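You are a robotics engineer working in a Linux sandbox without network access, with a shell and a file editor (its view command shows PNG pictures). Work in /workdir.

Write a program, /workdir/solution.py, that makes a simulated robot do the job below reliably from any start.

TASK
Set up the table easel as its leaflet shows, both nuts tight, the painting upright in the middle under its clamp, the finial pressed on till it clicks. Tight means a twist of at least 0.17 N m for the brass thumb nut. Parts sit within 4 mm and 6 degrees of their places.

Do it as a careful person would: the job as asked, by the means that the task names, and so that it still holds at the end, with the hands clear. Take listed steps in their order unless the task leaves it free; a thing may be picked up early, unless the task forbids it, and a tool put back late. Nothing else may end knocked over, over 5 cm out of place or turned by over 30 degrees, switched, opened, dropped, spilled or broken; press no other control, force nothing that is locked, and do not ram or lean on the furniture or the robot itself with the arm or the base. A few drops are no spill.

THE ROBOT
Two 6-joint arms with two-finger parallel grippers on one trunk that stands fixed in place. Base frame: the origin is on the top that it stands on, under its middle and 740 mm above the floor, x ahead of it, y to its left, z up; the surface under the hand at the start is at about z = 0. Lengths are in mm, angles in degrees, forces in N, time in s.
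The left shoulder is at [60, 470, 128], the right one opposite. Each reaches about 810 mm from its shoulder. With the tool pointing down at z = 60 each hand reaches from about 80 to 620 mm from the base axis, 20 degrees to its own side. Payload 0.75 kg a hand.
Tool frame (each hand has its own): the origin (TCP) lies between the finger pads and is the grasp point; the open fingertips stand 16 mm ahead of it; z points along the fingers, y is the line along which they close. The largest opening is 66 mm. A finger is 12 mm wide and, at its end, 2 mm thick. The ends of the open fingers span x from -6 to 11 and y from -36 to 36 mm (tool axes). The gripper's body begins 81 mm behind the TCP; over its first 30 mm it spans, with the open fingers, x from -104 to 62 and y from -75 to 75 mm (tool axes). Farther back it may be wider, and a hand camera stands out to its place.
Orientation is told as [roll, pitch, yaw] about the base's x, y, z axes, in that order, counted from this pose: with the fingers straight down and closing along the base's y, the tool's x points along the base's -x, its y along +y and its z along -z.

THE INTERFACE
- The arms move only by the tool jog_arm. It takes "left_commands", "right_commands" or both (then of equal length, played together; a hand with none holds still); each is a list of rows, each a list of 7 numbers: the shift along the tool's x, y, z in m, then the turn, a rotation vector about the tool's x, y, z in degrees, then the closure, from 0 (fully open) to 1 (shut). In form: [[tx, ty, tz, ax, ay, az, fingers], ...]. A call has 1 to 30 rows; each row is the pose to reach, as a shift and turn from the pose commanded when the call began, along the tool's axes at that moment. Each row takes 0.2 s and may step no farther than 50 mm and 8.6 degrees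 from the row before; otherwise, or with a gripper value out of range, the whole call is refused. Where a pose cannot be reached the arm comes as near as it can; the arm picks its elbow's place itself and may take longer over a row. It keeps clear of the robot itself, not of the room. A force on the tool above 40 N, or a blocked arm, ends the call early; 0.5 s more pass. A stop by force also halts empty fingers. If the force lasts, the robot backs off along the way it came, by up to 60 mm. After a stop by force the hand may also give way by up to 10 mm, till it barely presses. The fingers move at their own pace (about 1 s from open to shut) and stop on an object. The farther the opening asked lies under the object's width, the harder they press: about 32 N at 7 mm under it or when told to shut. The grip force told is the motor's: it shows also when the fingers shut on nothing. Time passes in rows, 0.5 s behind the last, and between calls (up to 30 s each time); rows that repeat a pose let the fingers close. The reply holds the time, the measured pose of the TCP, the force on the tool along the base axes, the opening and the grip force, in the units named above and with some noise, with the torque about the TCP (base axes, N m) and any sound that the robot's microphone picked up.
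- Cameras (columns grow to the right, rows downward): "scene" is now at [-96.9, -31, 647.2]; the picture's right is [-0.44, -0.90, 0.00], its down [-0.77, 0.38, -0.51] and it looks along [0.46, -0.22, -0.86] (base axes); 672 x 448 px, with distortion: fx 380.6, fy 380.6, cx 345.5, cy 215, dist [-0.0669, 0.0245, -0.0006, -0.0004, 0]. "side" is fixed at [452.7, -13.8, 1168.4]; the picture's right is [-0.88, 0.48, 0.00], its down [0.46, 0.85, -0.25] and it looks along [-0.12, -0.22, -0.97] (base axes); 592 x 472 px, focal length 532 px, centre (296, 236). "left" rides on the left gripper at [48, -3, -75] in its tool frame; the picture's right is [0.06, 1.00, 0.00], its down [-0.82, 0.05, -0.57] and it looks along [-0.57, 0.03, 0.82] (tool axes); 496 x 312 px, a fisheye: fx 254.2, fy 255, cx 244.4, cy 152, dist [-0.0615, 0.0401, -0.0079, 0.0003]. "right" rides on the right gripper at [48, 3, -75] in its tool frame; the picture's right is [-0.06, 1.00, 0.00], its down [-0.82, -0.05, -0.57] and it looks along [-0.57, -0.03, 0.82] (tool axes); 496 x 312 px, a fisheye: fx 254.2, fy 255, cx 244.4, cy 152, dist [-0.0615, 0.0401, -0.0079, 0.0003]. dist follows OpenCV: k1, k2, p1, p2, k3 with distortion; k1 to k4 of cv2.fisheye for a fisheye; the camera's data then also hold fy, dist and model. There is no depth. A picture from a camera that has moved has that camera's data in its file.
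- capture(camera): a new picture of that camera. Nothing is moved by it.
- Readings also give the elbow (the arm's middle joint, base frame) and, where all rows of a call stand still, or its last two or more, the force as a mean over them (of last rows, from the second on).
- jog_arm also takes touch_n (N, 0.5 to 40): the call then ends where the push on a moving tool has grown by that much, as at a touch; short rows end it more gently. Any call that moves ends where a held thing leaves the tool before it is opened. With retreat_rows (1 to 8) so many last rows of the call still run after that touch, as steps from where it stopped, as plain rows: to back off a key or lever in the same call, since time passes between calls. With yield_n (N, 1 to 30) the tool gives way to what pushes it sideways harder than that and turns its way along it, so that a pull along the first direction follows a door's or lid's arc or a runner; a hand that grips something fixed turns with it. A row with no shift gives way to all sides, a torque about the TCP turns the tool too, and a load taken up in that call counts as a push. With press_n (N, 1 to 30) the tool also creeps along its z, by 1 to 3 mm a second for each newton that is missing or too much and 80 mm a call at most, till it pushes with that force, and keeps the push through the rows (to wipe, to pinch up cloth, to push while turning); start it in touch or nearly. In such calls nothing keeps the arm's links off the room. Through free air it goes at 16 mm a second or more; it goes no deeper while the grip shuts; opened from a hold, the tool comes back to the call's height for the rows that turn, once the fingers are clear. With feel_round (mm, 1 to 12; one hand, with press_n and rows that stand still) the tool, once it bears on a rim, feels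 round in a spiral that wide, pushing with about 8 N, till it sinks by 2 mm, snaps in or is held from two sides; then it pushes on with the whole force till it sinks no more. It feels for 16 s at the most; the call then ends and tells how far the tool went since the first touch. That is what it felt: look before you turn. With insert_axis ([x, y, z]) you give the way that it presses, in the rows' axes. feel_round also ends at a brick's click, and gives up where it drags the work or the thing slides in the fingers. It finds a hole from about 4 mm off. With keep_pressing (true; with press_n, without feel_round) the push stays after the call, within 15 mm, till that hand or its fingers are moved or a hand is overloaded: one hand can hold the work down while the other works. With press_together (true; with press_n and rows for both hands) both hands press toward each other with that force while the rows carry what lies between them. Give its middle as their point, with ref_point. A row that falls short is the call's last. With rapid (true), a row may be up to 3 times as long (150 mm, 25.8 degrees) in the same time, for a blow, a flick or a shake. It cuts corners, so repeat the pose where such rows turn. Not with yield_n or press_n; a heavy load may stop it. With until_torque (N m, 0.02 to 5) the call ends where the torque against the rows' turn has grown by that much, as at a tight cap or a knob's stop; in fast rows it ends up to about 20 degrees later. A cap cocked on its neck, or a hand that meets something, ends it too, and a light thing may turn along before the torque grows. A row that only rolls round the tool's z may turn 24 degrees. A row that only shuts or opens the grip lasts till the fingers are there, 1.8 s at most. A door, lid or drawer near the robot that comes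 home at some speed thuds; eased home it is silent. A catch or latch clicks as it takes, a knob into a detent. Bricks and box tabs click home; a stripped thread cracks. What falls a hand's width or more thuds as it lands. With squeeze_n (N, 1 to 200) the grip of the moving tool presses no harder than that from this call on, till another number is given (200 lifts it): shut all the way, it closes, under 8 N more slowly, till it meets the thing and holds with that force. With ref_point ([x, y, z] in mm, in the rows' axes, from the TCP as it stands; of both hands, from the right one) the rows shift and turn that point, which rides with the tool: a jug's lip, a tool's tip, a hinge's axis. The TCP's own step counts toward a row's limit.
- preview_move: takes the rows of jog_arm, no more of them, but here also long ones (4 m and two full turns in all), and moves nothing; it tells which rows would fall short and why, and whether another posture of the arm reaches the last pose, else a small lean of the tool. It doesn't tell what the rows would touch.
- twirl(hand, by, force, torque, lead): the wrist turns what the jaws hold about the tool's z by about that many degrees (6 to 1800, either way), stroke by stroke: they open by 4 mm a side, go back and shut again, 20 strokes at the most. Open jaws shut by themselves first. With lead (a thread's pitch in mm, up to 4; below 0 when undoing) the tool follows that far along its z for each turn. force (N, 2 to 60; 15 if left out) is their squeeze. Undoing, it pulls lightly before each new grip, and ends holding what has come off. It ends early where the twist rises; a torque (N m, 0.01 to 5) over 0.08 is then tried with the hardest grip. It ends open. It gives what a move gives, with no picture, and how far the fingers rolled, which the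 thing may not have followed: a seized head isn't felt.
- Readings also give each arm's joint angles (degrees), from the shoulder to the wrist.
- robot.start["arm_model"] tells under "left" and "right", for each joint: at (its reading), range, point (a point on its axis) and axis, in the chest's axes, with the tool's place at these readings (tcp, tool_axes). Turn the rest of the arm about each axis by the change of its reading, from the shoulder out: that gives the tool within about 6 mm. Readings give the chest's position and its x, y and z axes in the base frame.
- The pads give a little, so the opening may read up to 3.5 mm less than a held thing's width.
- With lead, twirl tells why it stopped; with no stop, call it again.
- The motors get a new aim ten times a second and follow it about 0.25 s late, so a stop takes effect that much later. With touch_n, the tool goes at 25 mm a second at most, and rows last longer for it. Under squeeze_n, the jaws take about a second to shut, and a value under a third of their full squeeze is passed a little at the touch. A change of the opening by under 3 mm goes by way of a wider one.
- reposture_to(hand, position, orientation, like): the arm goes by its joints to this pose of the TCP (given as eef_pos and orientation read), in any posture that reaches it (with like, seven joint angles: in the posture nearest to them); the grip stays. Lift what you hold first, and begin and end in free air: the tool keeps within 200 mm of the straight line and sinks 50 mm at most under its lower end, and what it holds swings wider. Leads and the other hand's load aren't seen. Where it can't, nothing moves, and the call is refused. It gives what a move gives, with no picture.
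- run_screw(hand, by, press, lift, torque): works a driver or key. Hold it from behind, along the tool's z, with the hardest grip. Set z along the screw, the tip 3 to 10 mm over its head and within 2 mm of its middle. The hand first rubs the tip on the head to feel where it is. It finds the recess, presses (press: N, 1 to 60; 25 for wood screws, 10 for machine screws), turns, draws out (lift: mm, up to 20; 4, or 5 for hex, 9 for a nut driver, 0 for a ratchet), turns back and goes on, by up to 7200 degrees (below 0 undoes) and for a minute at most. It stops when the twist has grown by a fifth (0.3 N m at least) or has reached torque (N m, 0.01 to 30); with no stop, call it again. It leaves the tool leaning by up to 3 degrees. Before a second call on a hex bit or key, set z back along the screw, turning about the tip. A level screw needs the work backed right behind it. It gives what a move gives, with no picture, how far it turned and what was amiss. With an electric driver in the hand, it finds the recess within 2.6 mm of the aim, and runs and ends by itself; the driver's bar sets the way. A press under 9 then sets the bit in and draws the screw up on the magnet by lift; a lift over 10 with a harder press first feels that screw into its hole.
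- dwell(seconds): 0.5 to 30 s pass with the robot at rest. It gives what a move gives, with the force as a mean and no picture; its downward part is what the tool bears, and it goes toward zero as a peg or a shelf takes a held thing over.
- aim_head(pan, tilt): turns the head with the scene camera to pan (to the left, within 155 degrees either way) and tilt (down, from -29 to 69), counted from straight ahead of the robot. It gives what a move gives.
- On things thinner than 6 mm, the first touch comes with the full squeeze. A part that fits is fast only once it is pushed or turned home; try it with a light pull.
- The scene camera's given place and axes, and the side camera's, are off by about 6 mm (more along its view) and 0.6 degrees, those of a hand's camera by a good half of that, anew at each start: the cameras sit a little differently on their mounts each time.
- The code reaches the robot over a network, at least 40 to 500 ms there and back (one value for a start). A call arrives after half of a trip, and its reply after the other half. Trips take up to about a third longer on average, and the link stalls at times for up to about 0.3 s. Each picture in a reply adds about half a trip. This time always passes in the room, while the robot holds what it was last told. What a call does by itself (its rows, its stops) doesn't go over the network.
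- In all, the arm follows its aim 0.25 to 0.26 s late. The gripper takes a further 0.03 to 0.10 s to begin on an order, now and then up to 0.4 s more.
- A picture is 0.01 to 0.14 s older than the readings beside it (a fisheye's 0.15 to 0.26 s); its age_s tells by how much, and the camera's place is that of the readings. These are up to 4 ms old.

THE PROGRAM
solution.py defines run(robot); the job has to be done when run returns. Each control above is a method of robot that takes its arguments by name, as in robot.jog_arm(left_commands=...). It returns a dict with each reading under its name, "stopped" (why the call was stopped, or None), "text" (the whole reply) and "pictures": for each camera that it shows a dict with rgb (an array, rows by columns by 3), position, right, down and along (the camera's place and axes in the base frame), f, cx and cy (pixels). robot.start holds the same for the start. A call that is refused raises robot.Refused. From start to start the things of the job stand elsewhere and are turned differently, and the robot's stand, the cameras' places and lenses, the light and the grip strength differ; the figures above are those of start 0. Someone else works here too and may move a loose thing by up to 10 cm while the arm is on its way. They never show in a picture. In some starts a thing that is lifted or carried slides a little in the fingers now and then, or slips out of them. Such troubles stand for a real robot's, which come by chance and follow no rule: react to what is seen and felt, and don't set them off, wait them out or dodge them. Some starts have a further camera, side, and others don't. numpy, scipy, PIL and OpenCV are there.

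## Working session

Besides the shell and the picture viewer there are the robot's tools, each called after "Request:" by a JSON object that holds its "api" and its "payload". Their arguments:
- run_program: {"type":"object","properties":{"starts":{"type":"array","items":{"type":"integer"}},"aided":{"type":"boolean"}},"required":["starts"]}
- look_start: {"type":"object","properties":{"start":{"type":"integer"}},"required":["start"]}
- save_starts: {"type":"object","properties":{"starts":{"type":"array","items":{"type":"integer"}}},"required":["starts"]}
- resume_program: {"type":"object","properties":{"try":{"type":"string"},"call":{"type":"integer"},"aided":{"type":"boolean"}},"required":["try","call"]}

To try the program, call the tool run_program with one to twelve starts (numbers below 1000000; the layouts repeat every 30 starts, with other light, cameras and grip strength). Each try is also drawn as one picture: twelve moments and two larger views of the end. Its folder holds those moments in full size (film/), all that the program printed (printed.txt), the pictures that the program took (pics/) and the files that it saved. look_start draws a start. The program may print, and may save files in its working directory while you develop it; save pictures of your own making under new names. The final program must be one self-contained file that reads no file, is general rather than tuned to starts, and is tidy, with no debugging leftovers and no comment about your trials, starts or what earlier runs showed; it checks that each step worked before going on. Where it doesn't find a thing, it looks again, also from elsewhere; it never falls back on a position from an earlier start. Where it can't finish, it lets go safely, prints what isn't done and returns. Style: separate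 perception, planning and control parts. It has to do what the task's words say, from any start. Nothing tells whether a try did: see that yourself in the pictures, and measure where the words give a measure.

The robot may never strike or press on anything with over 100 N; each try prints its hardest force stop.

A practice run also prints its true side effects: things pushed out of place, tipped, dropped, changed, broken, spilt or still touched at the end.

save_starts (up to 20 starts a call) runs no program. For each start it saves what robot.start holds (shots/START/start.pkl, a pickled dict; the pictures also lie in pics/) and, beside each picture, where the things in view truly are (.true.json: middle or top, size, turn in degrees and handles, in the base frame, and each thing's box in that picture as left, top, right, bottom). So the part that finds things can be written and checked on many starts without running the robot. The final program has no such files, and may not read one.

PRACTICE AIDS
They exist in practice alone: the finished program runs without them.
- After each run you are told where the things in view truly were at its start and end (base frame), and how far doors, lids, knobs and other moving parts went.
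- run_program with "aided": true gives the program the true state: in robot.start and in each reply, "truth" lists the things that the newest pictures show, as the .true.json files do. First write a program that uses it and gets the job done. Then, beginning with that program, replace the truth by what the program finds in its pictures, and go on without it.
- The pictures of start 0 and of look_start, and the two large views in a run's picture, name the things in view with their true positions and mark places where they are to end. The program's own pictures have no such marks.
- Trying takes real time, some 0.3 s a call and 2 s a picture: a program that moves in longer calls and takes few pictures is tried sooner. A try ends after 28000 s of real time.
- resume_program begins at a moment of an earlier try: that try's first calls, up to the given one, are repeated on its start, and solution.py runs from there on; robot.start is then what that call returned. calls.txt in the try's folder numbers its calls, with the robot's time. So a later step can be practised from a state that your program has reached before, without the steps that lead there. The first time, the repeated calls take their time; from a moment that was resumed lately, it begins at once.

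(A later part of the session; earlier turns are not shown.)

```bash
cd /workdir && cat src/p00_head.py src/p10_geometry.py src/p15_robot.py src/p20_parts.py
```

```text
import collections
import contextlib
import functools
import itertools

import cv2
import numpy as np
from scipy.optimize import least_squares
from scipy.spatial import ConvexHull
from scipy.spatial.transform import Rotation
# ----------------------------------------------------------------------------
# Geometry: poses, solids and shapes (mm, degrees, 4 x 4 matrices)
# ----------------------------------------------------------------------------
X, Y, Z = np.eye(3)


def turn(vector):
    """Rotation matrix of a rotation vector."""
    return cv2.Rodrigues(np.radians(np.asarray(vector, float)))[0]


def turn_vector(matrix):
    sine = np.array([matrix[2, 1] - matrix[1, 2], matrix[0, 2] - matrix[2, 0], matrix[1, 0] - matrix[0, 1]]) / 2
    cosine = (matrix[0, 0] + matrix[1, 1] + matrix[2, 2] - 1) / 2
    if cosine < -0.99:
        return Rotation.from_matrix(matrix[:3, :3]).as_rotvec(degrees=True)
    return np.degrees(np.arctan2(np.linalg.norm(sine), cosine)) * unit(sine)


def pose(position=(0, 0, 0), rotation=None):
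    result = np.eye(4)
    result[:3, 3] = position
    if rotation is not None:
        result[:3, :3] = rotation[:3, :3]
    return result


def shift(x=0.0, y=0.0, z=0.0):
    return pose((x, y, z))


def spin(axis, angle):
    return pose(rotation=turn(axis * angle))


def inverse(frame):
    return pose(-frame[:3, :3].T @ frame[:3, 3], frame[:3, :3].T)


def apply(frame, points):
    return np.asarray(points, float) @ frame[:3, :3].T + frame[:3, 3]


def from_twist(twist):
    return pose(twist[:3], turn(twist[3:]))


def to_twist(frame):
    return np.r_[frame[:3, 3], turn_vector(frame)]


def difference(frame, other):
    """The shift and turn that take other to frame, along the axes that both are told in."""
    return np.r_[frame[:3, 3] - other[:3, 3], turn_vector(frame[:3, :3] @ other[:3, :3].T)]


def moved(frame, offset):
    """The frame shifted along the axes that it is told in."""
    return pose(frame[:3, 3] + offset, frame)


def blend(start, end, share):
    swing = turn_vector(start[:3, :3].T @ end[:3, :3])
    return pose(start[:3, 3] + share * (end[:3, 3] - start[:3, 3]), start[:3, :3] @ turn(share * swing))


def lying(x, y, yaw, z=0.0):
    return pose((x, y, z), turn(Z * yaw))


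def yaw_of(frame):
    return np.degrees(np.arctan2(frame[1, 0], frame[0, 0]))


def angle_between(a, b):
    return np.degrees(np.arctan2(np.linalg.norm(np.cross(a, b)), np.dot(a, b)))


def wrapped(angle, period=360.0):
    return (angle + period / 2) % period - period / 2


def unit(vectors):
    return vectors / np.maximum(np.linalg.norm(vectors, axis=-1, keepdims=True), 1e-12)


class Convex:
    """A convex solid: its planes, and points along its creases with the two faces that meet there."""

    SPACING = 2.0

    def __init__(self, normals, offsets, creases, frame, rings=()):
        frame = np.eye(4) if frame is None else frame
        rotation = frame[:3, :3]
        self.frame = frame
        self.normals = np.asarray(normals, float) @ rotation.T
        self.offsets = np.asarray(offsets, float) + self.normals @ frame[:3, 3]
        self.points = apply(frame, creases[0])
        self.tangents, self.face_a, self.face_b = (part @ rotation.T for part in creases[1:])
        self.rings = np.array(rings, float)
        self.bounds = np.array([creases[0].min(axis=0), creases[0].max(axis=0)])

    def distance(self, points):
        """Signed distance, exact before the faces and a lower bound elsewhere."""
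        return (points @ self.normals.T - self.offsets).max(axis=-1)

    def span(self, origins, directions):
        """Where rays enter and leave the solid."""
        rate = directions @ self.normals.T
        rate[np.abs(rate) < 1e-9] = 1e-9
        reach = (self.offsets - origins @ self.normals.T) / rate
        return np.where(rate < 0, reach, -np.inf).max(axis=1), np.where(rate > 0, reach, np.inf).min(axis=1)

    def outline(self, eye):
        """Points, tangents and normals where the sight from eye grazes a turned solid."""
        eye = apply(inverse(self.frame), eye)
        bearing, away = np.arctan2(eye[1], eye[0]), max(np.hypot(eye[0], eye[1]), 1e-6)
        radius, height, slope = self.rings.T
        cosine = (radius + slope * (eye[2] - height)) / away
        radius, height, slope, cosine = (part[np.abs(cosine) < 1] for part in (radius, height, slope, cosine))
        angle = np.r_[bearing + np.arccos(cosine), bearing - np.arccos(cosine)]
        radius, height, slope = np.tile([radius, height, slope], 2)
        points = np.c_[radius * np.cos(angle), radius * np.sin(angle), height]
        normals = unit(np.c_[np.cos(angle), np.sin(angle), -slope])
        tangents = unit(np.cross(normals, points - eye))
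        rotation = self.frame[:3, :3]
        return apply(self.frame, points), tangents @ rotation.T, normals @ rotation.T


def spread(length, spacing):
    """Evenly spaced shares of a length that keep off its ends."""
    count = int(np.clip(round(length / spacing), 2, 48))
    return (np.arange(count) + 0.7) / (count + 0.4)


def polyhedron(corners, frame=None):
    """The convex solid round some corners."""
    corners, creases = np.array(corners, float), []
    hull = ConvexHull(corners)
    for facet, neighbours in enumerate(hull.neighbors):
        for other in neighbours[neighbours > facet]:
            face_a, face_b = hull.equations[[facet, other], :3]
            if face_a @ face_b < 0.999:
                start, end = corners[np.intersect1d(hull.simplices[facet], hull.simplices[other])]
                creases += [(start + share * (end - start), unit(end - start), face_a, face_b)
                            for share in spread(np.linalg.norm(end - start), Convex.SPACING)]
    planes = np.unique(hull.equations.round(7), axis=0)
    return Convex(planes[:, :3], -planes[:, 3], np.array(creases).transpose(1, 0, 2), frame)


def block(xs, ys, zs, frame=None):
    return polyhedron(list(itertools.product(xs, ys, zs)), frame)


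def bevelled(width, depth, height, bevel):
    """An upright bar with a bevel round its top."""
    return polyhedron([(i * (width / 2 - less), j * (depth / 2 - less), z) for i in (-1, 1) for j in (-1, 1)
                       for less, z in ((0, 0), (0, height - bevel), (bevel, height))])


def bar(width, depth, zs, x=0.0, y=0.0, frame=None):
    return block((x - width / 2, x + width / 2), (y - depth / 2, y + depth / 2), zs, frame)


def turned(profile, frame=None, sides=16):
    """A convex solid of revolution about z, from its (radius, height) profile, bottom to top."""
    profile = np.array(profile, float)
    around = np.arange(sides) * 2 * np.pi / sides
    normals, offsets, rings, creases = [Z, -Z], [profile[-1, 1], -profile[0, 1]], [], []
    for (r0, z0), (r1, z1) in zip(profile, profile[1:]):
        slope = (r1 - r0) / (z1 - z0)
        side = unit(np.c_[np.cos(around), np.sin(around), np.full(sides, -slope)])
        normals.extend(side)
        offsets.extend([(0.99 * r0 - slope * z0) / np.hypot(1, slope)] * sides)
        for share in spread(np.hypot(r1 - r0, z1 - z0), Convex.SPACING):
            rings.append((r0 + share * (r1 - r0), z0 + share * (z1 - z0), slope))
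    runs = unit(np.r_[[(1, 0)], np.diff(profile, axis=0), [(-1, 0)]])
    for (radius, height), *pair in zip(profile, runs, runs[1:]):
        count = int(np.clip(2 * np.pi * radius / Convex.SPACING, 16, 48))
        for angle in np.arange(count) * 2 * np.pi / count:
            out = np.array([np.cos(angle), np.sin(angle), 0])
            creases.append((radius * out + height * Z, np.cross(Z, out), *(up * out - wide * Z for wide, up in pair)))
    return Convex(normals, offsets, np.array(creases).transpose(1, 0, 2), frame, rings)


def rod(diameter, zs, x=0.0, y=0.0, frame=None):
    place = shift(x, y) if frame is None else frame @ shift(x, y)
    return turned([(diameter / 2, zs[0]), (diameter / 2, zs[1])], place)


class Bulk:
    """The room that something takes up, as boxes: their frames and half sizes."""

    FAR = 60.0

    def __init__(self, frames=np.zeros((0, 4, 4)), halves=np.zeros((0, 3))):
        self.frames, self.halves = frames, halves

    @classmethod
    def of(cls, *limits):
        """Boxes from their (low, high) limits along x, y and z."""
        limits = np.array(limits, float)
        return cls(np.array([pose(middle) for middle in limits.mean(axis=2)]), np.ptp(limits, axis=2) / 2)

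    @classmethod
    def joined(cls, bulks):
        bulks = [cls(), *bulks]
        return cls(np.concatenate([bulk.frames for bulk in bulks]), np.concatenate([bulk.halves for bulk in bulks]))

    def at(self, frame):
        return Bulk(frame @ self.frames, self.halves)

    def grown(self, margin):
        return Bulk(self.frames, self.halves + margin)

    def lowest(self):
        return (self.frames[:, 2, 3] - (np.abs(self.frames[:, 2, :3]) * self.halves).sum(axis=1)).min(initial=np.inf)

    def gap(self, other):
        """A lower bound of the distance to the other boxes, from their separating axes; FAR at the most."""
        between = other.frames[None, :, :3, 3] - self.frames[:, None, :3, 3]
        radii = np.linalg.norm(self.halves, axis=1)[:, None] + np.linalg.norm(other.halves, axis=1)
        mine, theirs = np.nonzero(np.linalg.norm(between, axis=2) < radii + self.FAR)
        a, b = self.frames[mine, :3, :3], other.frames[theirs, :3, :3]
        rows_a, rows_b = np.swapaxes(a, 1, 2), np.swapaxes(b, 1, 2)
        crossed = unit(np.cross(rows_a[:, :, None], rows_b[:, None]).reshape(-1, 9, 3))
        axes = np.concatenate([rows_a, rows_b, crossed], axis=1)
        gaps = (np.abs(axes @ between[mine, theirs, :, None]) - np.abs(axes @ a) @ self.halves[mine, :, None]
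                - np.abs(axes @ b) @ other.halves[theirs, :, None])
        gaps[np.linalg.norm(axes, axis=2) < 0.5] = -np.inf
        return gaps.max(axis=(1, 2), initial=-np.inf).min(initial=self.FAR)


class Shape:
    """A rigid part: convex solids with convex holes cut out of them."""

    def __init__(self, solids, holes=()):
        self.solids, self.holes = list(solids), list(holes)
        pieces = self.solids + self.holes
        points, tangents, face_a, face_b = (np.concatenate([getattr(piece, name) for piece in pieces])
                                            for name in ("points", "tangents", "face_a", "face_b"))
        corners = [unit(i * face_a + j * face_b) for i, j in itertools.product((1, -1), repeat=2)]
        filled = np.array([self.contains(points + 0.4 * corner) for corner in corners])
        is_crease = filled.sum(axis=0) % 2 == 1
        outward = unit(sum(np.where(inside[:, None], -corner, corner) for inside, corner in zip(filled, corners)))
        self.points, self.tangents, self.outward = (part[is_crease] for part in (points, tangents, outward))
        self.faces = np.array([face_a, face_b])[:, is_crease]
        hull = np.concatenate([solid.points for solid in self.solids])
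        self.low, self.high = hull.min(axis=0), hull.max(axis=0)
        self.centre = (self.low + self.high) / 2
        self.radius = np.linalg.norm(self.high - self.low) / 2
        self.bulk = Bulk(np.array([solid.frame @ pose(solid.bounds.mean(axis=0)) for solid in self.solids]),
                         np.array([np.ptp(solid.bounds, axis=0) / 2 for solid in self.solids]))

    def distance(self, points):
        return np.min([solid.distance(points) for solid in self.solids], axis=0)

    def contains(self, points):
        inside = self.distance(points) < 0
        for hole in self.holes:
            inside &= hole.distance(points) > 0
        return inside

    def edges(self, eye):
        """Sharp creases and outlines as they may show from eye: points, tangents, outward directions."""
        is_sharp = (self.faces[0] * self.faces[1]).sum(axis=1) < 0.5
        is_outline = (self.faces * (eye - self.points)).sum(axis=2).prod(axis=0) < 0
        parts = [tuple(part[is_sharp | is_outline] for part in (self.points, self.tangents, self.outward))]
        for solid in self.solids:
            if len(solid.rings):
                points, tangents, normals = solid.outline(eye)
                free = ~self.contains(points + 0.3 * normals)
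                parts.append((points[free], tangents[free], normals[free]))
        return tuple(np.concatenate(part) for part in zip(*parts))

    def hides(self, points, eye):
        """Whether the shape lies between the points and the eye."""
        directions = eye - points
        length = np.linalg.norm(directions, axis=1)
        directions = directions / length[:, None]
        hidden = np.zeros(len(points), bool)
        near = np.linalg.norm(np.cross(self.centre - points, directions), axis=1) < self.radius
        if not near.any():
            return hidden
        points, directions, length = points[near], directions[near], length[near]
        gaps = [hole.span(points, directions) for hole in self.holes]
        for solid in self.solids:
            enter, leave = solid.span(points, directions)
            enter, leave = np.maximum(enter, 0), np.minimum(leave, length)
            through = leave - enter
            for gap_in, gap_out in gaps:
                through = through - np.maximum(np.minimum(leave, gap_out) - np.maximum(enter, gap_in), 0)
            hidden[near] |= through > 0.05
        return hidden


class Wires:
    """Straight edges that are known to show, such as those of the fingers in the hand's own camera."""

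    def __init__(self, segments):
        points, tangents = [], []
        for start, end in np.array(segments, float):
            shares = spread(np.linalg.norm(end - start), 1.0)
            points.append(start + shares[:, None] * (end - start))
            tangents.append(np.tile(unit(end - start), (len(shares), 1)))
        self.points, self.tangents = np.concatenate(points), np.concatenate(tangents)

    def edges(self, eye):
        return self.points, self.tangents, 0 * self.points

    def hides(self, points, eye):
        return np.zeros(len(points), bool)
# ----------------------------------------------------------------------------
# The robot's build: kinematics, bulk and hand cameras
# ----------------------------------------------------------------------------
SIDES = ("right", "left")
SHOULDER = {"right": np.array([60.0, -470.0, 128.0]), "left": np.array([60.0, 470.0, 128.0])}
JOINT_SIGNS = {"right": np.ones(6), "left": np.array([-1.0, 1, 1, -1, 1, -1])}
ELBOW_BEND, UPPER_ARM, FOREARM, HAND = 59.55, 300.0, 300.0, 199.7
JOINT_RANGES = np.array([[-120, 120], [-45, 67], [20, 165], [-140, 140], [12, 123], [-171, 171]], float)
POINTING_DOWN = spin(Y, 180)
FULL_OPENING = 66.0
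PINCH = np.array([2.5, 0.0, 10.0])
"""The point between the fingers, a little behind their tips, that is put on a part's grasp point."""


def link_frames(side, joints):
    """Frames of the waist, upper arm, elbow, forearm, wrist and tool."""
    waist = pose(SHOULDER[side]) @ spin(Z, joints[0])
    upper = waist @ spin(Y, joints[1])
    elbow = upper @ shift(ELBOW_BEND, 0, UPPER_ARM) @ spin(Y, joints[2] - 90)
    fore = elbow @ spin(X, joints[3])
    wrist = fore @ shift(FOREARM) @ spin(Y, joints[4])
    return waist, upper, elbow, fore, wrist, wrist @ spin(X, joints[5]) @ shift(HAND) @ spin(Y, 90)


def tool_at(side, joints):
    return link_frames(side, joints)[-1]


def joint_rates(side, joints):
    """How the tool shifts and turns (base axes) for a degree of each joint."""
    frames = link_frames(side, joints)
    axes = np.array([frame[:3, column] for frame, column in zip(frames, (2, 1, 1, 0, 1, 2))])
    levers = np.array([frames[-1][:3, 3] - frame[:3, 3] for frame in frames])
    return np.r_[np.radians(np.cross(axes, levers)).T, axes.T]


def joints_for(side, tool):
    """The elbow-up joint angles that put the tool there, or None beyond the arm's length."""
    wrist = tool[:3, 3] - HAND * tool[:3, 2] - SHOULDER[side]
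    reach, upper = np.linalg.norm(wrist), np.hypot(ELBOW_BEND, UPPER_ARM)
    if not 60 < reach < upper + FOREARM - 0.1:
        return None
    bend = np.arctan2(ELBOW_BEND, UPPER_ARM)
    at_shoulder = np.arccos((upper ** 2 + reach ** 2 - FOREARM ** 2) / (2 * upper * reach))
    at_elbow = np.arccos((upper ** 2 + FOREARM ** 2 - reach ** 2) / (2 * upper * FOREARM))
    arm = np.degrees([np.arctan2(wrist[1], wrist[0]), np.arccos(wrist[2] / reach) - at_shoulder - bend,
                      np.pi - at_elbow + bend])
    rest = (turn(Z * arm[0]) @ turn(Y * (arm[1] + arm[2] - 90))).T @ tool[:3, :3] @ turn(Y * -90)
    hand = [np.arctan2(rest[1, 0], -rest[2, 0]), np.arccos(np.clip(rest[0, 0], -1, 1)),
            np.arctan2(rest[0, 1], rest[0, 2])]
    return np.r_[arm, np.degrees(hand)]


def sag_and_friction(side, joints):
    """By how much each joint hangs off its aim, and how far it trails a moving aim."""
    waist, _, elbow, _, wrist, tool = link_frames(side, joints)
    levers = apply(inverse(waist), [elbow[:3, 3], wrist[:3, 3], apply(tool, -110 * Z)])[:, 0]
    load = levers @ (0.75, 0.35, 1.0) / 580
    return np.array([0, 1.15 * load, 0.35, 0, 0, 0]), np.array([0.15, 0.95 * abs(load), 0.4, 0.16, 0.22, 0.2])


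def octagon(width, zs):
    strip = Bulk.of([(-width / 2, width / 2), (-0.21 * width, 0.21 * width), zs])
    return Bulk.joined(strip.at(spin(Z, yaw)) for yaw in (0, 45, 90, 135))


SHOULDER_BULK = Bulk.of([(-28, 28), (-48, 48), (-58, 26)])
UPPER_ARM_BULK = Bulk.of([(-18, 18), (-20, 20), (70, 318)], [(4, 101), (-54, 54), (264, 334)])
FOREARM_BULK = Bulk.of([(0, 200), (-45, 45), (-32, 32)], [(200, 325), (-48, 48), (-35, 35)])
WRIST_BULK = Bulk.of([(-25, 75), (-42, 42), (-45, 45)])
PEDESTAL_BULK = Bulk.joined([octagon(194, (-128, -118)), octagon(136, (-128, -56)), Bulk.of([(-190, 0), (-50, 50), (-128, -70)])])
HAND_BULK = Bulk.of([(-32, 32), (-45, 45), (-111, -78)], [(-22, 22), (-75, 75), (-111, -78)], [(-40, 30), (-32, 32), (-170, -111)],
                    [(-106, -32), (-25, 25), (-142, -88)], [(20, 64), (-13, 13), (-96, -67)])
FINGER_SLICES = np.array([[(-4, 10), (0, 5), (8, 17)], [(-8, 13), (0.5, 10), (-3, 8)], [(-13, 16), (1.5, 16), (-16, -3)],
                          [(-19, 20), (3, 24), (-32, -16)], [(-26, 27), (4, 42), (-80, -32)]], float)
FINGER_BULKS = [Bulk.of(*(FINGER_SLICES * np.array([1, sign, 1])[:, None])) for sign in (1, -1)]
GUARD_BALLS = np.array([(x, sign * y, z, radius) for sign in (1, -1) for x, y, z, radius in
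                        ((-36, 68, -144, 38), (18, 50, -55, -6), (2, 37, -18, -3), (-66, 7, -124, 18))], float)


def guard_gap(side, tool):
    """About how far the hand, as it is read, is from the zone round its pedestal that the robot keeps it out of."""
    centres = apply(tool, GUARD_BALLS[:, :3])
    beside = np.linalg.norm(np.maximum(np.abs(centres[:, :2] - SHOULDER[side][:2]) - (36, 26), 0), axis=1) - 90
    over = centres[:, 2] - 121
    outside = np.hypot(np.maximum(beside, 0), np.maximum(over, 0))
    return np.min(outside + np.minimum(np.maximum(beside, over), 0) - GUARD_BALLS[:, 3])


def fingers_bulk(opening):
    return Bulk.joined(bulk.at(shift(y=sign * opening / 2)) for bulk, sign in zip(FINGER_BULKS, (1, -1)))


def arm_bulks(side, joints, load):
    """The bulks of the shoulder, upper arm, forearm and hand; load rides along, and is told in the tool's axes."""
    waist, upper, _, fore, wrist, tool = link_frames(side, joints)
    return (SHOULDER_BULK.at(waist), UPPER_ARM_BULK.at(upper), FOREARM_BULK.at(fore),
            Bulk.joined([WRIST_BULK.at(wrist), HAND_BULK.at(tool), load.at(tool)]))


def camera_mount(sign):
    axes = np.array([[0.06 * sign, 0.998, 0], [-0.817, 0.049 * sign, -0.575], [-0.574, 0.034 * sign, 0.818]])
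    return pose((48, -3 * sign, -75), Rotation.from_matrix(axes.T).as_matrix())


NOMINAL_MOUNT = {"right": camera_mount(-1), "left": camera_mount(1)}
FINGER_LINES = np.array([[[8.52, 33.35, 17.51], [-1.18, 32.96, 16.44]], [[-3.0, 33.53, 16.44], [-24.69, 39.27, -47.38]],
                         [[6.24, 39.42, 18.35], [16.06, 58.2, -28.59]], [[4.78, 40.09, -26.55], [8.69, 40.96, -43.65]],
                         [[10.22, 40.52, -43.8], [18.56, 42.23, -52.8]], [[17.83, 41.6, -55.02], [6.51, 41.44, -55.13]]])
OPEN_FINGERS = Wires(np.r_[FINGER_LINES, FINGER_LINES * (1, -1, 1)])
FINGER_HULLS = ([(9.5, -0.5, 18.5), (-2, -0.5, 18), (9.5, 2, 18.5), (-2, 2, 18), (22, 4, -38), (22, 17, -25),
                 (22, 24, -38), (-25, 5.5, -52), (-25, 24, -52)],
                [(21, 3.5, -37), (27, 4.5, -45), (27, 5, -56), (21, 25, -37), (27, 25, -45), (27, 25, -56), (-25, 5.5, -52),
                 (-25, 25, -52), (22, 6, -82), (-22, 6, -82), (22, 40, -82), (-22, 40, -82)])
FINGERS = [Shape([polyhedron(np.multiply(points, (1, sign, 1))) for points in FINGER_HULLS]) for sign in (1, -1)]


def finger_blockers(mount, opening):
    """The fingers as things that hide others, in the hand camera's axes."""
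    return [(finger, inverse(mount) @ shift(y=sign * opening / 2)) for finger, sign in zip(FINGERS, (1, -1))]
# ----------------------------------------------------------------------------
# The kit: its parts, how they may be gripped, and the leaflet's steps
# A part's axes: origin in the middle of its foot, x to the right, y to the back, z up.
# ----------------------------------------------------------------------------
Grasp = collections.namedtuple("Grasp", "tool width cost")


def grasps(point, width, yaws, tilts, cost=0.0, pinch=PINCH):
    """Ways to pinch a part at a point: at yaw 0 the fingers close along its y; a tilt raises the hand's camera."""
    result = []
    for yaw, tilt in itertools.product(yaws, tilts):
        hand = spin(Z, yaw) @ POINTING_DOWN @ spin(Y, tilt) @ pose(-pinch)
        height = max(point[2], TIP_CLEARANCE - fingers_bulk(width).at(hand).lowest())
        result.append(Grasp(shift(point[0], point[1], height) @ hand, width, cost + max(tilt / 35, -tilt / 18)))
    return result


class Kind:
    """A sort of part. Its symmetry is the turn about z that leaves it as it was, 0 for a round one;
    its rests are the turns, besides upright, in which it may come to lie."""

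    def __init__(self, name, shape, colour, symmetry, ways=(), rests=(spin(X, 90),)):
        self.name, self.shape, self.symmetry, self.rests = name, shape, symmetry, rests
        self.colours = [colour] * len(shape.solids) if isinstance(colour, str) else colour
        self.turns = [spin(Z, yaw) for yaw in np.arange(0, 360, symmetry or 7.5)]
        self.grasps = sorted((grasp for grasp in ways if HAND_BULK.at(grasp.tool).gap(shape.bulk) > 3),
                             key=lambda grasp: grasp.cost)


TIP_CLEARANCE, SURE_GRASP = 2.5, 3.9
"""How far the fingertips keep off the table; and the cost over which a grasp serves only to shift a part on the table."""
SLIGHT, ASKANCE = (0, 15, -15, 28, -28), (0, 14, 40, 58)
"""Tilts of the hand. Between the ones named askance, its camera looks along a tall part and can't see the foot."""
BEAM = shift(0, 22.5, 52) @ spin(X, -10)
POST_XS = (-50.0, 50.0)
RED_HOLE, BLUE_HOLE, RECESS = (68.0, -60.5), (96.0, -36.5), (-75.0, -52.5)

BASE = Kind("base", Shape(
    [bar(224, 165, (2, 22)), bar(150, 34, (-38, 0), frame=BEAM)],
    [*(bar(17, 17, (-24, 0), x, 0, BEAM) for x in POST_XS), rod(9, (6, 22), *RED_HOLE), rod(9, (6, 22), *BLUE_HOLE),
     rod(42, (12, 22), *RECESS)]), "light wood", 360)
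POST = Kind("post", Shape([bevelled(15.7, 15.7, 129, 1.3), turned([(2.9, 129), (2.9, 154), (2, 155)])]), "light wood", 90,
            grasps((0, 0, 108), 16, [0], ASKANCE))
COLLAR = Kind("collar", Shape([bar(25.8, 25.8, (0, 22))], [bar(17.3, 17.3, (0, 22))]), "dark wood", 90,
              grasps((0, 0, 13), 26, [0], SLIGHT + (40, -40)))
LEDGE = Kind("ledge", Shape(
    [block((-80, 80), (-2.4, 25), (0, 16)), block((-80, 80), (-25, -2.4), (0, 10)), block((-80, 80), (-25, -20), (10, 16))],
    [*(bar(18, 17.2, (0, 16), x, 11) for x in POST_XS), bar(23.6, 13.2, (5, 16), 0, 11)]), "light wood", 360,
             [grasp for x, cost in ((0, 0), (-45, 4), (45, 4)) for grasp in grasps((x, 0, 9), 50, [0, 180], SLIGHT, cost)])
RAIL = Kind("head rail", Shape([bar(136, 26.6, (0, 14))], [*(rod(7.2, (0, 14), x) for x in POST_XS), bar(23.6, 13.2, (0, 14))]),
            "light wood", 180, grasps((0, 0, 9), 26.6, [0], SLIGHT))
NUT = Kind("nut", Shape([rod(23.4, (3, 14)), rod(12, (0, 3))], [rod(6.3, (0, 14))]), "brass", 0,
           grasps((0, 0, 10), 23.5, [0], SLIGHT + (40,), pinch=PINCH * Z)
           + grasps((0, 0, 10), 23.5, [0], (15, 22, 30, 40), 1, pinch=np.array([4.0, 0, 11]))
           + grasps((0, 0, 9), 23.5, [0], (10, 15, 20, 25, 32), 4, pinch=np.array([7.0, 0, 13])))
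MAST = Kind("mast", Shape([bevelled(22, 12, 190, 2.3), turned([(3.5, 190), (3.5, 199), (2.5, 200)])]), "dark wood", 180,
            grasps((0, 0, 140), 22, [90], ASKANCE) + grasps((0, 0, 140), 12, [0], ASKANCE, cost=0.5))
PAINTING = Kind("painting", Shape([bar(130, 14, (0, 150))]), "painted", 360,
                [grasp for x, tilts, cost in ((-46, (0, 8, -12), 0), (46, (54, 66), 0), (-54, (-20, -28, -36), 1))
                 for sign, yaw in ((1, 0), (-1, 180)) for grasp in grasps((sign * x, 0, 134), 14, [yaw], tilts, cost)])
CLAMP = Kind("clamp", Shape(
    [block((-20, 20), (-1.8, 24.5), (0, 20)), block((-20, 20), (-19.7, -1.8), (5.5, 20)),
     block((-20, 20), (-24.5, -19.7), (0, 20))], [bar(23.8, 13.7, (0, 20), 0, 11.5)]), "light wood", 360,
             grasps((0, 9, 14), 40, [90, 270], SLIGHT) + grasps((0, 0, 12), 49, [0, 180], SLIGHT, cost=1))
FINIAL = Kind("finial", Shape([turned([(10, 0), (11, 3), (11, 11), (9.6, 15.6), (6.4, 19.1), (2, 21)])]), "light wood", 0,
              grasps((0, 0, 9), 22, [0], SLIGHT))
DIPPER = Kind("dipper", Shape([turned([(19.3, 0), (20, 38)])], [rod(34, (4, 38))]), "green", 0,
              grasps((0, 0, 27), 40, [0], SLIGHT + (40, -40)))
BRUSH_SHAPE = Shape([turned([(4, 0), (3.95, 60), (3.6, 88), (3, 106)]), turned([(3, 106), (3.6, 113), (2.65, 121), (0.55, 128)])])
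RED_BRUSH, BLUE_BRUSH = (Kind(colour + " brush", BRUSH_SHAPE, colour, 0, grasps((0, 0, 72), 7.6, [0], ASKANCE))
                         for colour in ("red", "blue"))
RACK = Kind("rack", Shape([bar(60, 260, (0, 26))]), "white", 180)
STAND = Kind("stand", Shape([bar(90, 50, (0, 25))]), "white", 180)
LEAFLET = Kind("leaflet", Shape([bar(422, 3, (0, 301), frame=shift(z=2) @ spin(X, -30))]), "printed", 360)
CONTENTS = {RACK: [(kind, shift(0, y, 6)) for kind, y in ((RED_BRUSH, -105.7), (BLUE_BRUSH, -60.7), (POST, -10.7),
                                                          (POST, 44.3), (MAST, 99.3))],
            STAND: [(PAINTING, shift(z=8))]}
FULL_RACK = Kind("full rack", Shape([*RACK.shape.solids, bar(16, 16, (26, 135), 0, -10.7), bar(16, 16, (26, 135), 0, 44.3),
                                     bar(22, 12, (26, 196), 0, 99.3)]), ["white", "light wood", "light wood", "dark wood"], 360)
FULL_STAND = Kind("full stand", Shape([bar(130, 14, (8, 158)), *STAND.shape.solids]), ["painted", "white"], 360)
FASTENERS = NUT, FINIAL
MISTAKABLE = {LEDGE: (0, 180), CLAMP: (0, 90, 180, 270)}
"""The turns in which a part looks much the same from afar."""

Step = collections.namedtuple("Step", "name kind place gates entry slide snug", defaults=(0.0, np.eye(4)))
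"""A part's place in the base's axes, and its gates: the parts that guide it there, each with the point where its
close fit begins. Then two heights over that place: where it first comes level with the easel, and from where it may
be left to slide down by itself. Last, how it is nudged as it is set down."""


def on_beam(name, kind, place, gates, *rest, **named):
    return Step(name, kind, BEAM @ shift(*place), [(guide, apply(BEAM, point)) for guide, point in gates], *rest, **named)


def on_base(name, kind, spot, floor):
    return Step(name, kind, shift(*spot, floor), [("base", np.array([*spot, 22.0]))], 22 - floor)


def on_table(kind, spot):
    """Putting a part down; a spot over the table's level is a hole in the rack."""
    return Step(kind.name, kind, spot, [], 20.0 if spot[2, 3] > 3 else 0.0)


BASE_STEP = on_table(BASE, np.eye(4))
HANDS = list(zip(("left", "right"), POST_XS))
SHOULDERS, STUDS = ([(hand + " post", (x, 0, height)) for hand, x in HANDS] for height in (104, 130.5))
STEPS = [
    *(on_beam(hand + " post", POST, (x, 0, -24), [("base", (x, 0, 0))], 24) for hand, x in HANDS),
    *(on_beam(hand + " collar", COLLAR, (x, 0, 0), [gate], 131, 55) for (hand, x), gate in zip(HANDS, SHOULDERS)),
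    on_beam("ledge", LEDGE, (0, -11, 22), SHOULDERS, 109, 45),
    on_beam("head rail", RAIL, (0, 0, 105), STUDS, 26),
    *(on_beam(hand + " nut", NUT, (x, 0, 119), [gate], 12) for (hand, x), gate in zip(HANDS, STUDS)),
    on_beam("mast", MAST, (0, 0, 27), [("head rail", (0, 0, 119)), ("ledge", (0, 0, 38))], 106),
    on_beam("painting", PAINTING, (0, -21.5, 32), [("ledge", (0, -21.5, 38))], 6, snug=shift(y=2.5) @ spin(X, 2)),
    on_beam("clamp", CLAMP, (0, -11.5, 176.5), [("mast", (0, 0, 216))], 50.5, snug=shift(y=1.5)),
    on_beam("finial", FINIAL, (0, 0, 217), [("mast", (0, 0, 226.5))], 10),
    on_base("dipper", DIPPER, RECESS, 12),
    on_base("red brush", RED_BRUSH, RED_HOLE, 6),
    on_base("blue brush", BLUE_BRUSH, BLUE_HOLE, 6)]


class Thing:
    """A part in the room, where it was last seen. Once it is on the easel, step tells where it belongs.

    It is rough while its place is in doubt, and fast unless it has still to be screwed or pressed on.
    """

    def __init__(self, kind, frame, holder=None):
        self.kind, self.frame, self.holder, self.step = kind, frame, holder, None
        self.is_rough, self.is_missed, self.is_fast, self.failed_picks = True, False, kind not in FASTENERS, []

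    @property
    def bulk(self):
        return self.kind.shape.bulk.at(self.frame)
```

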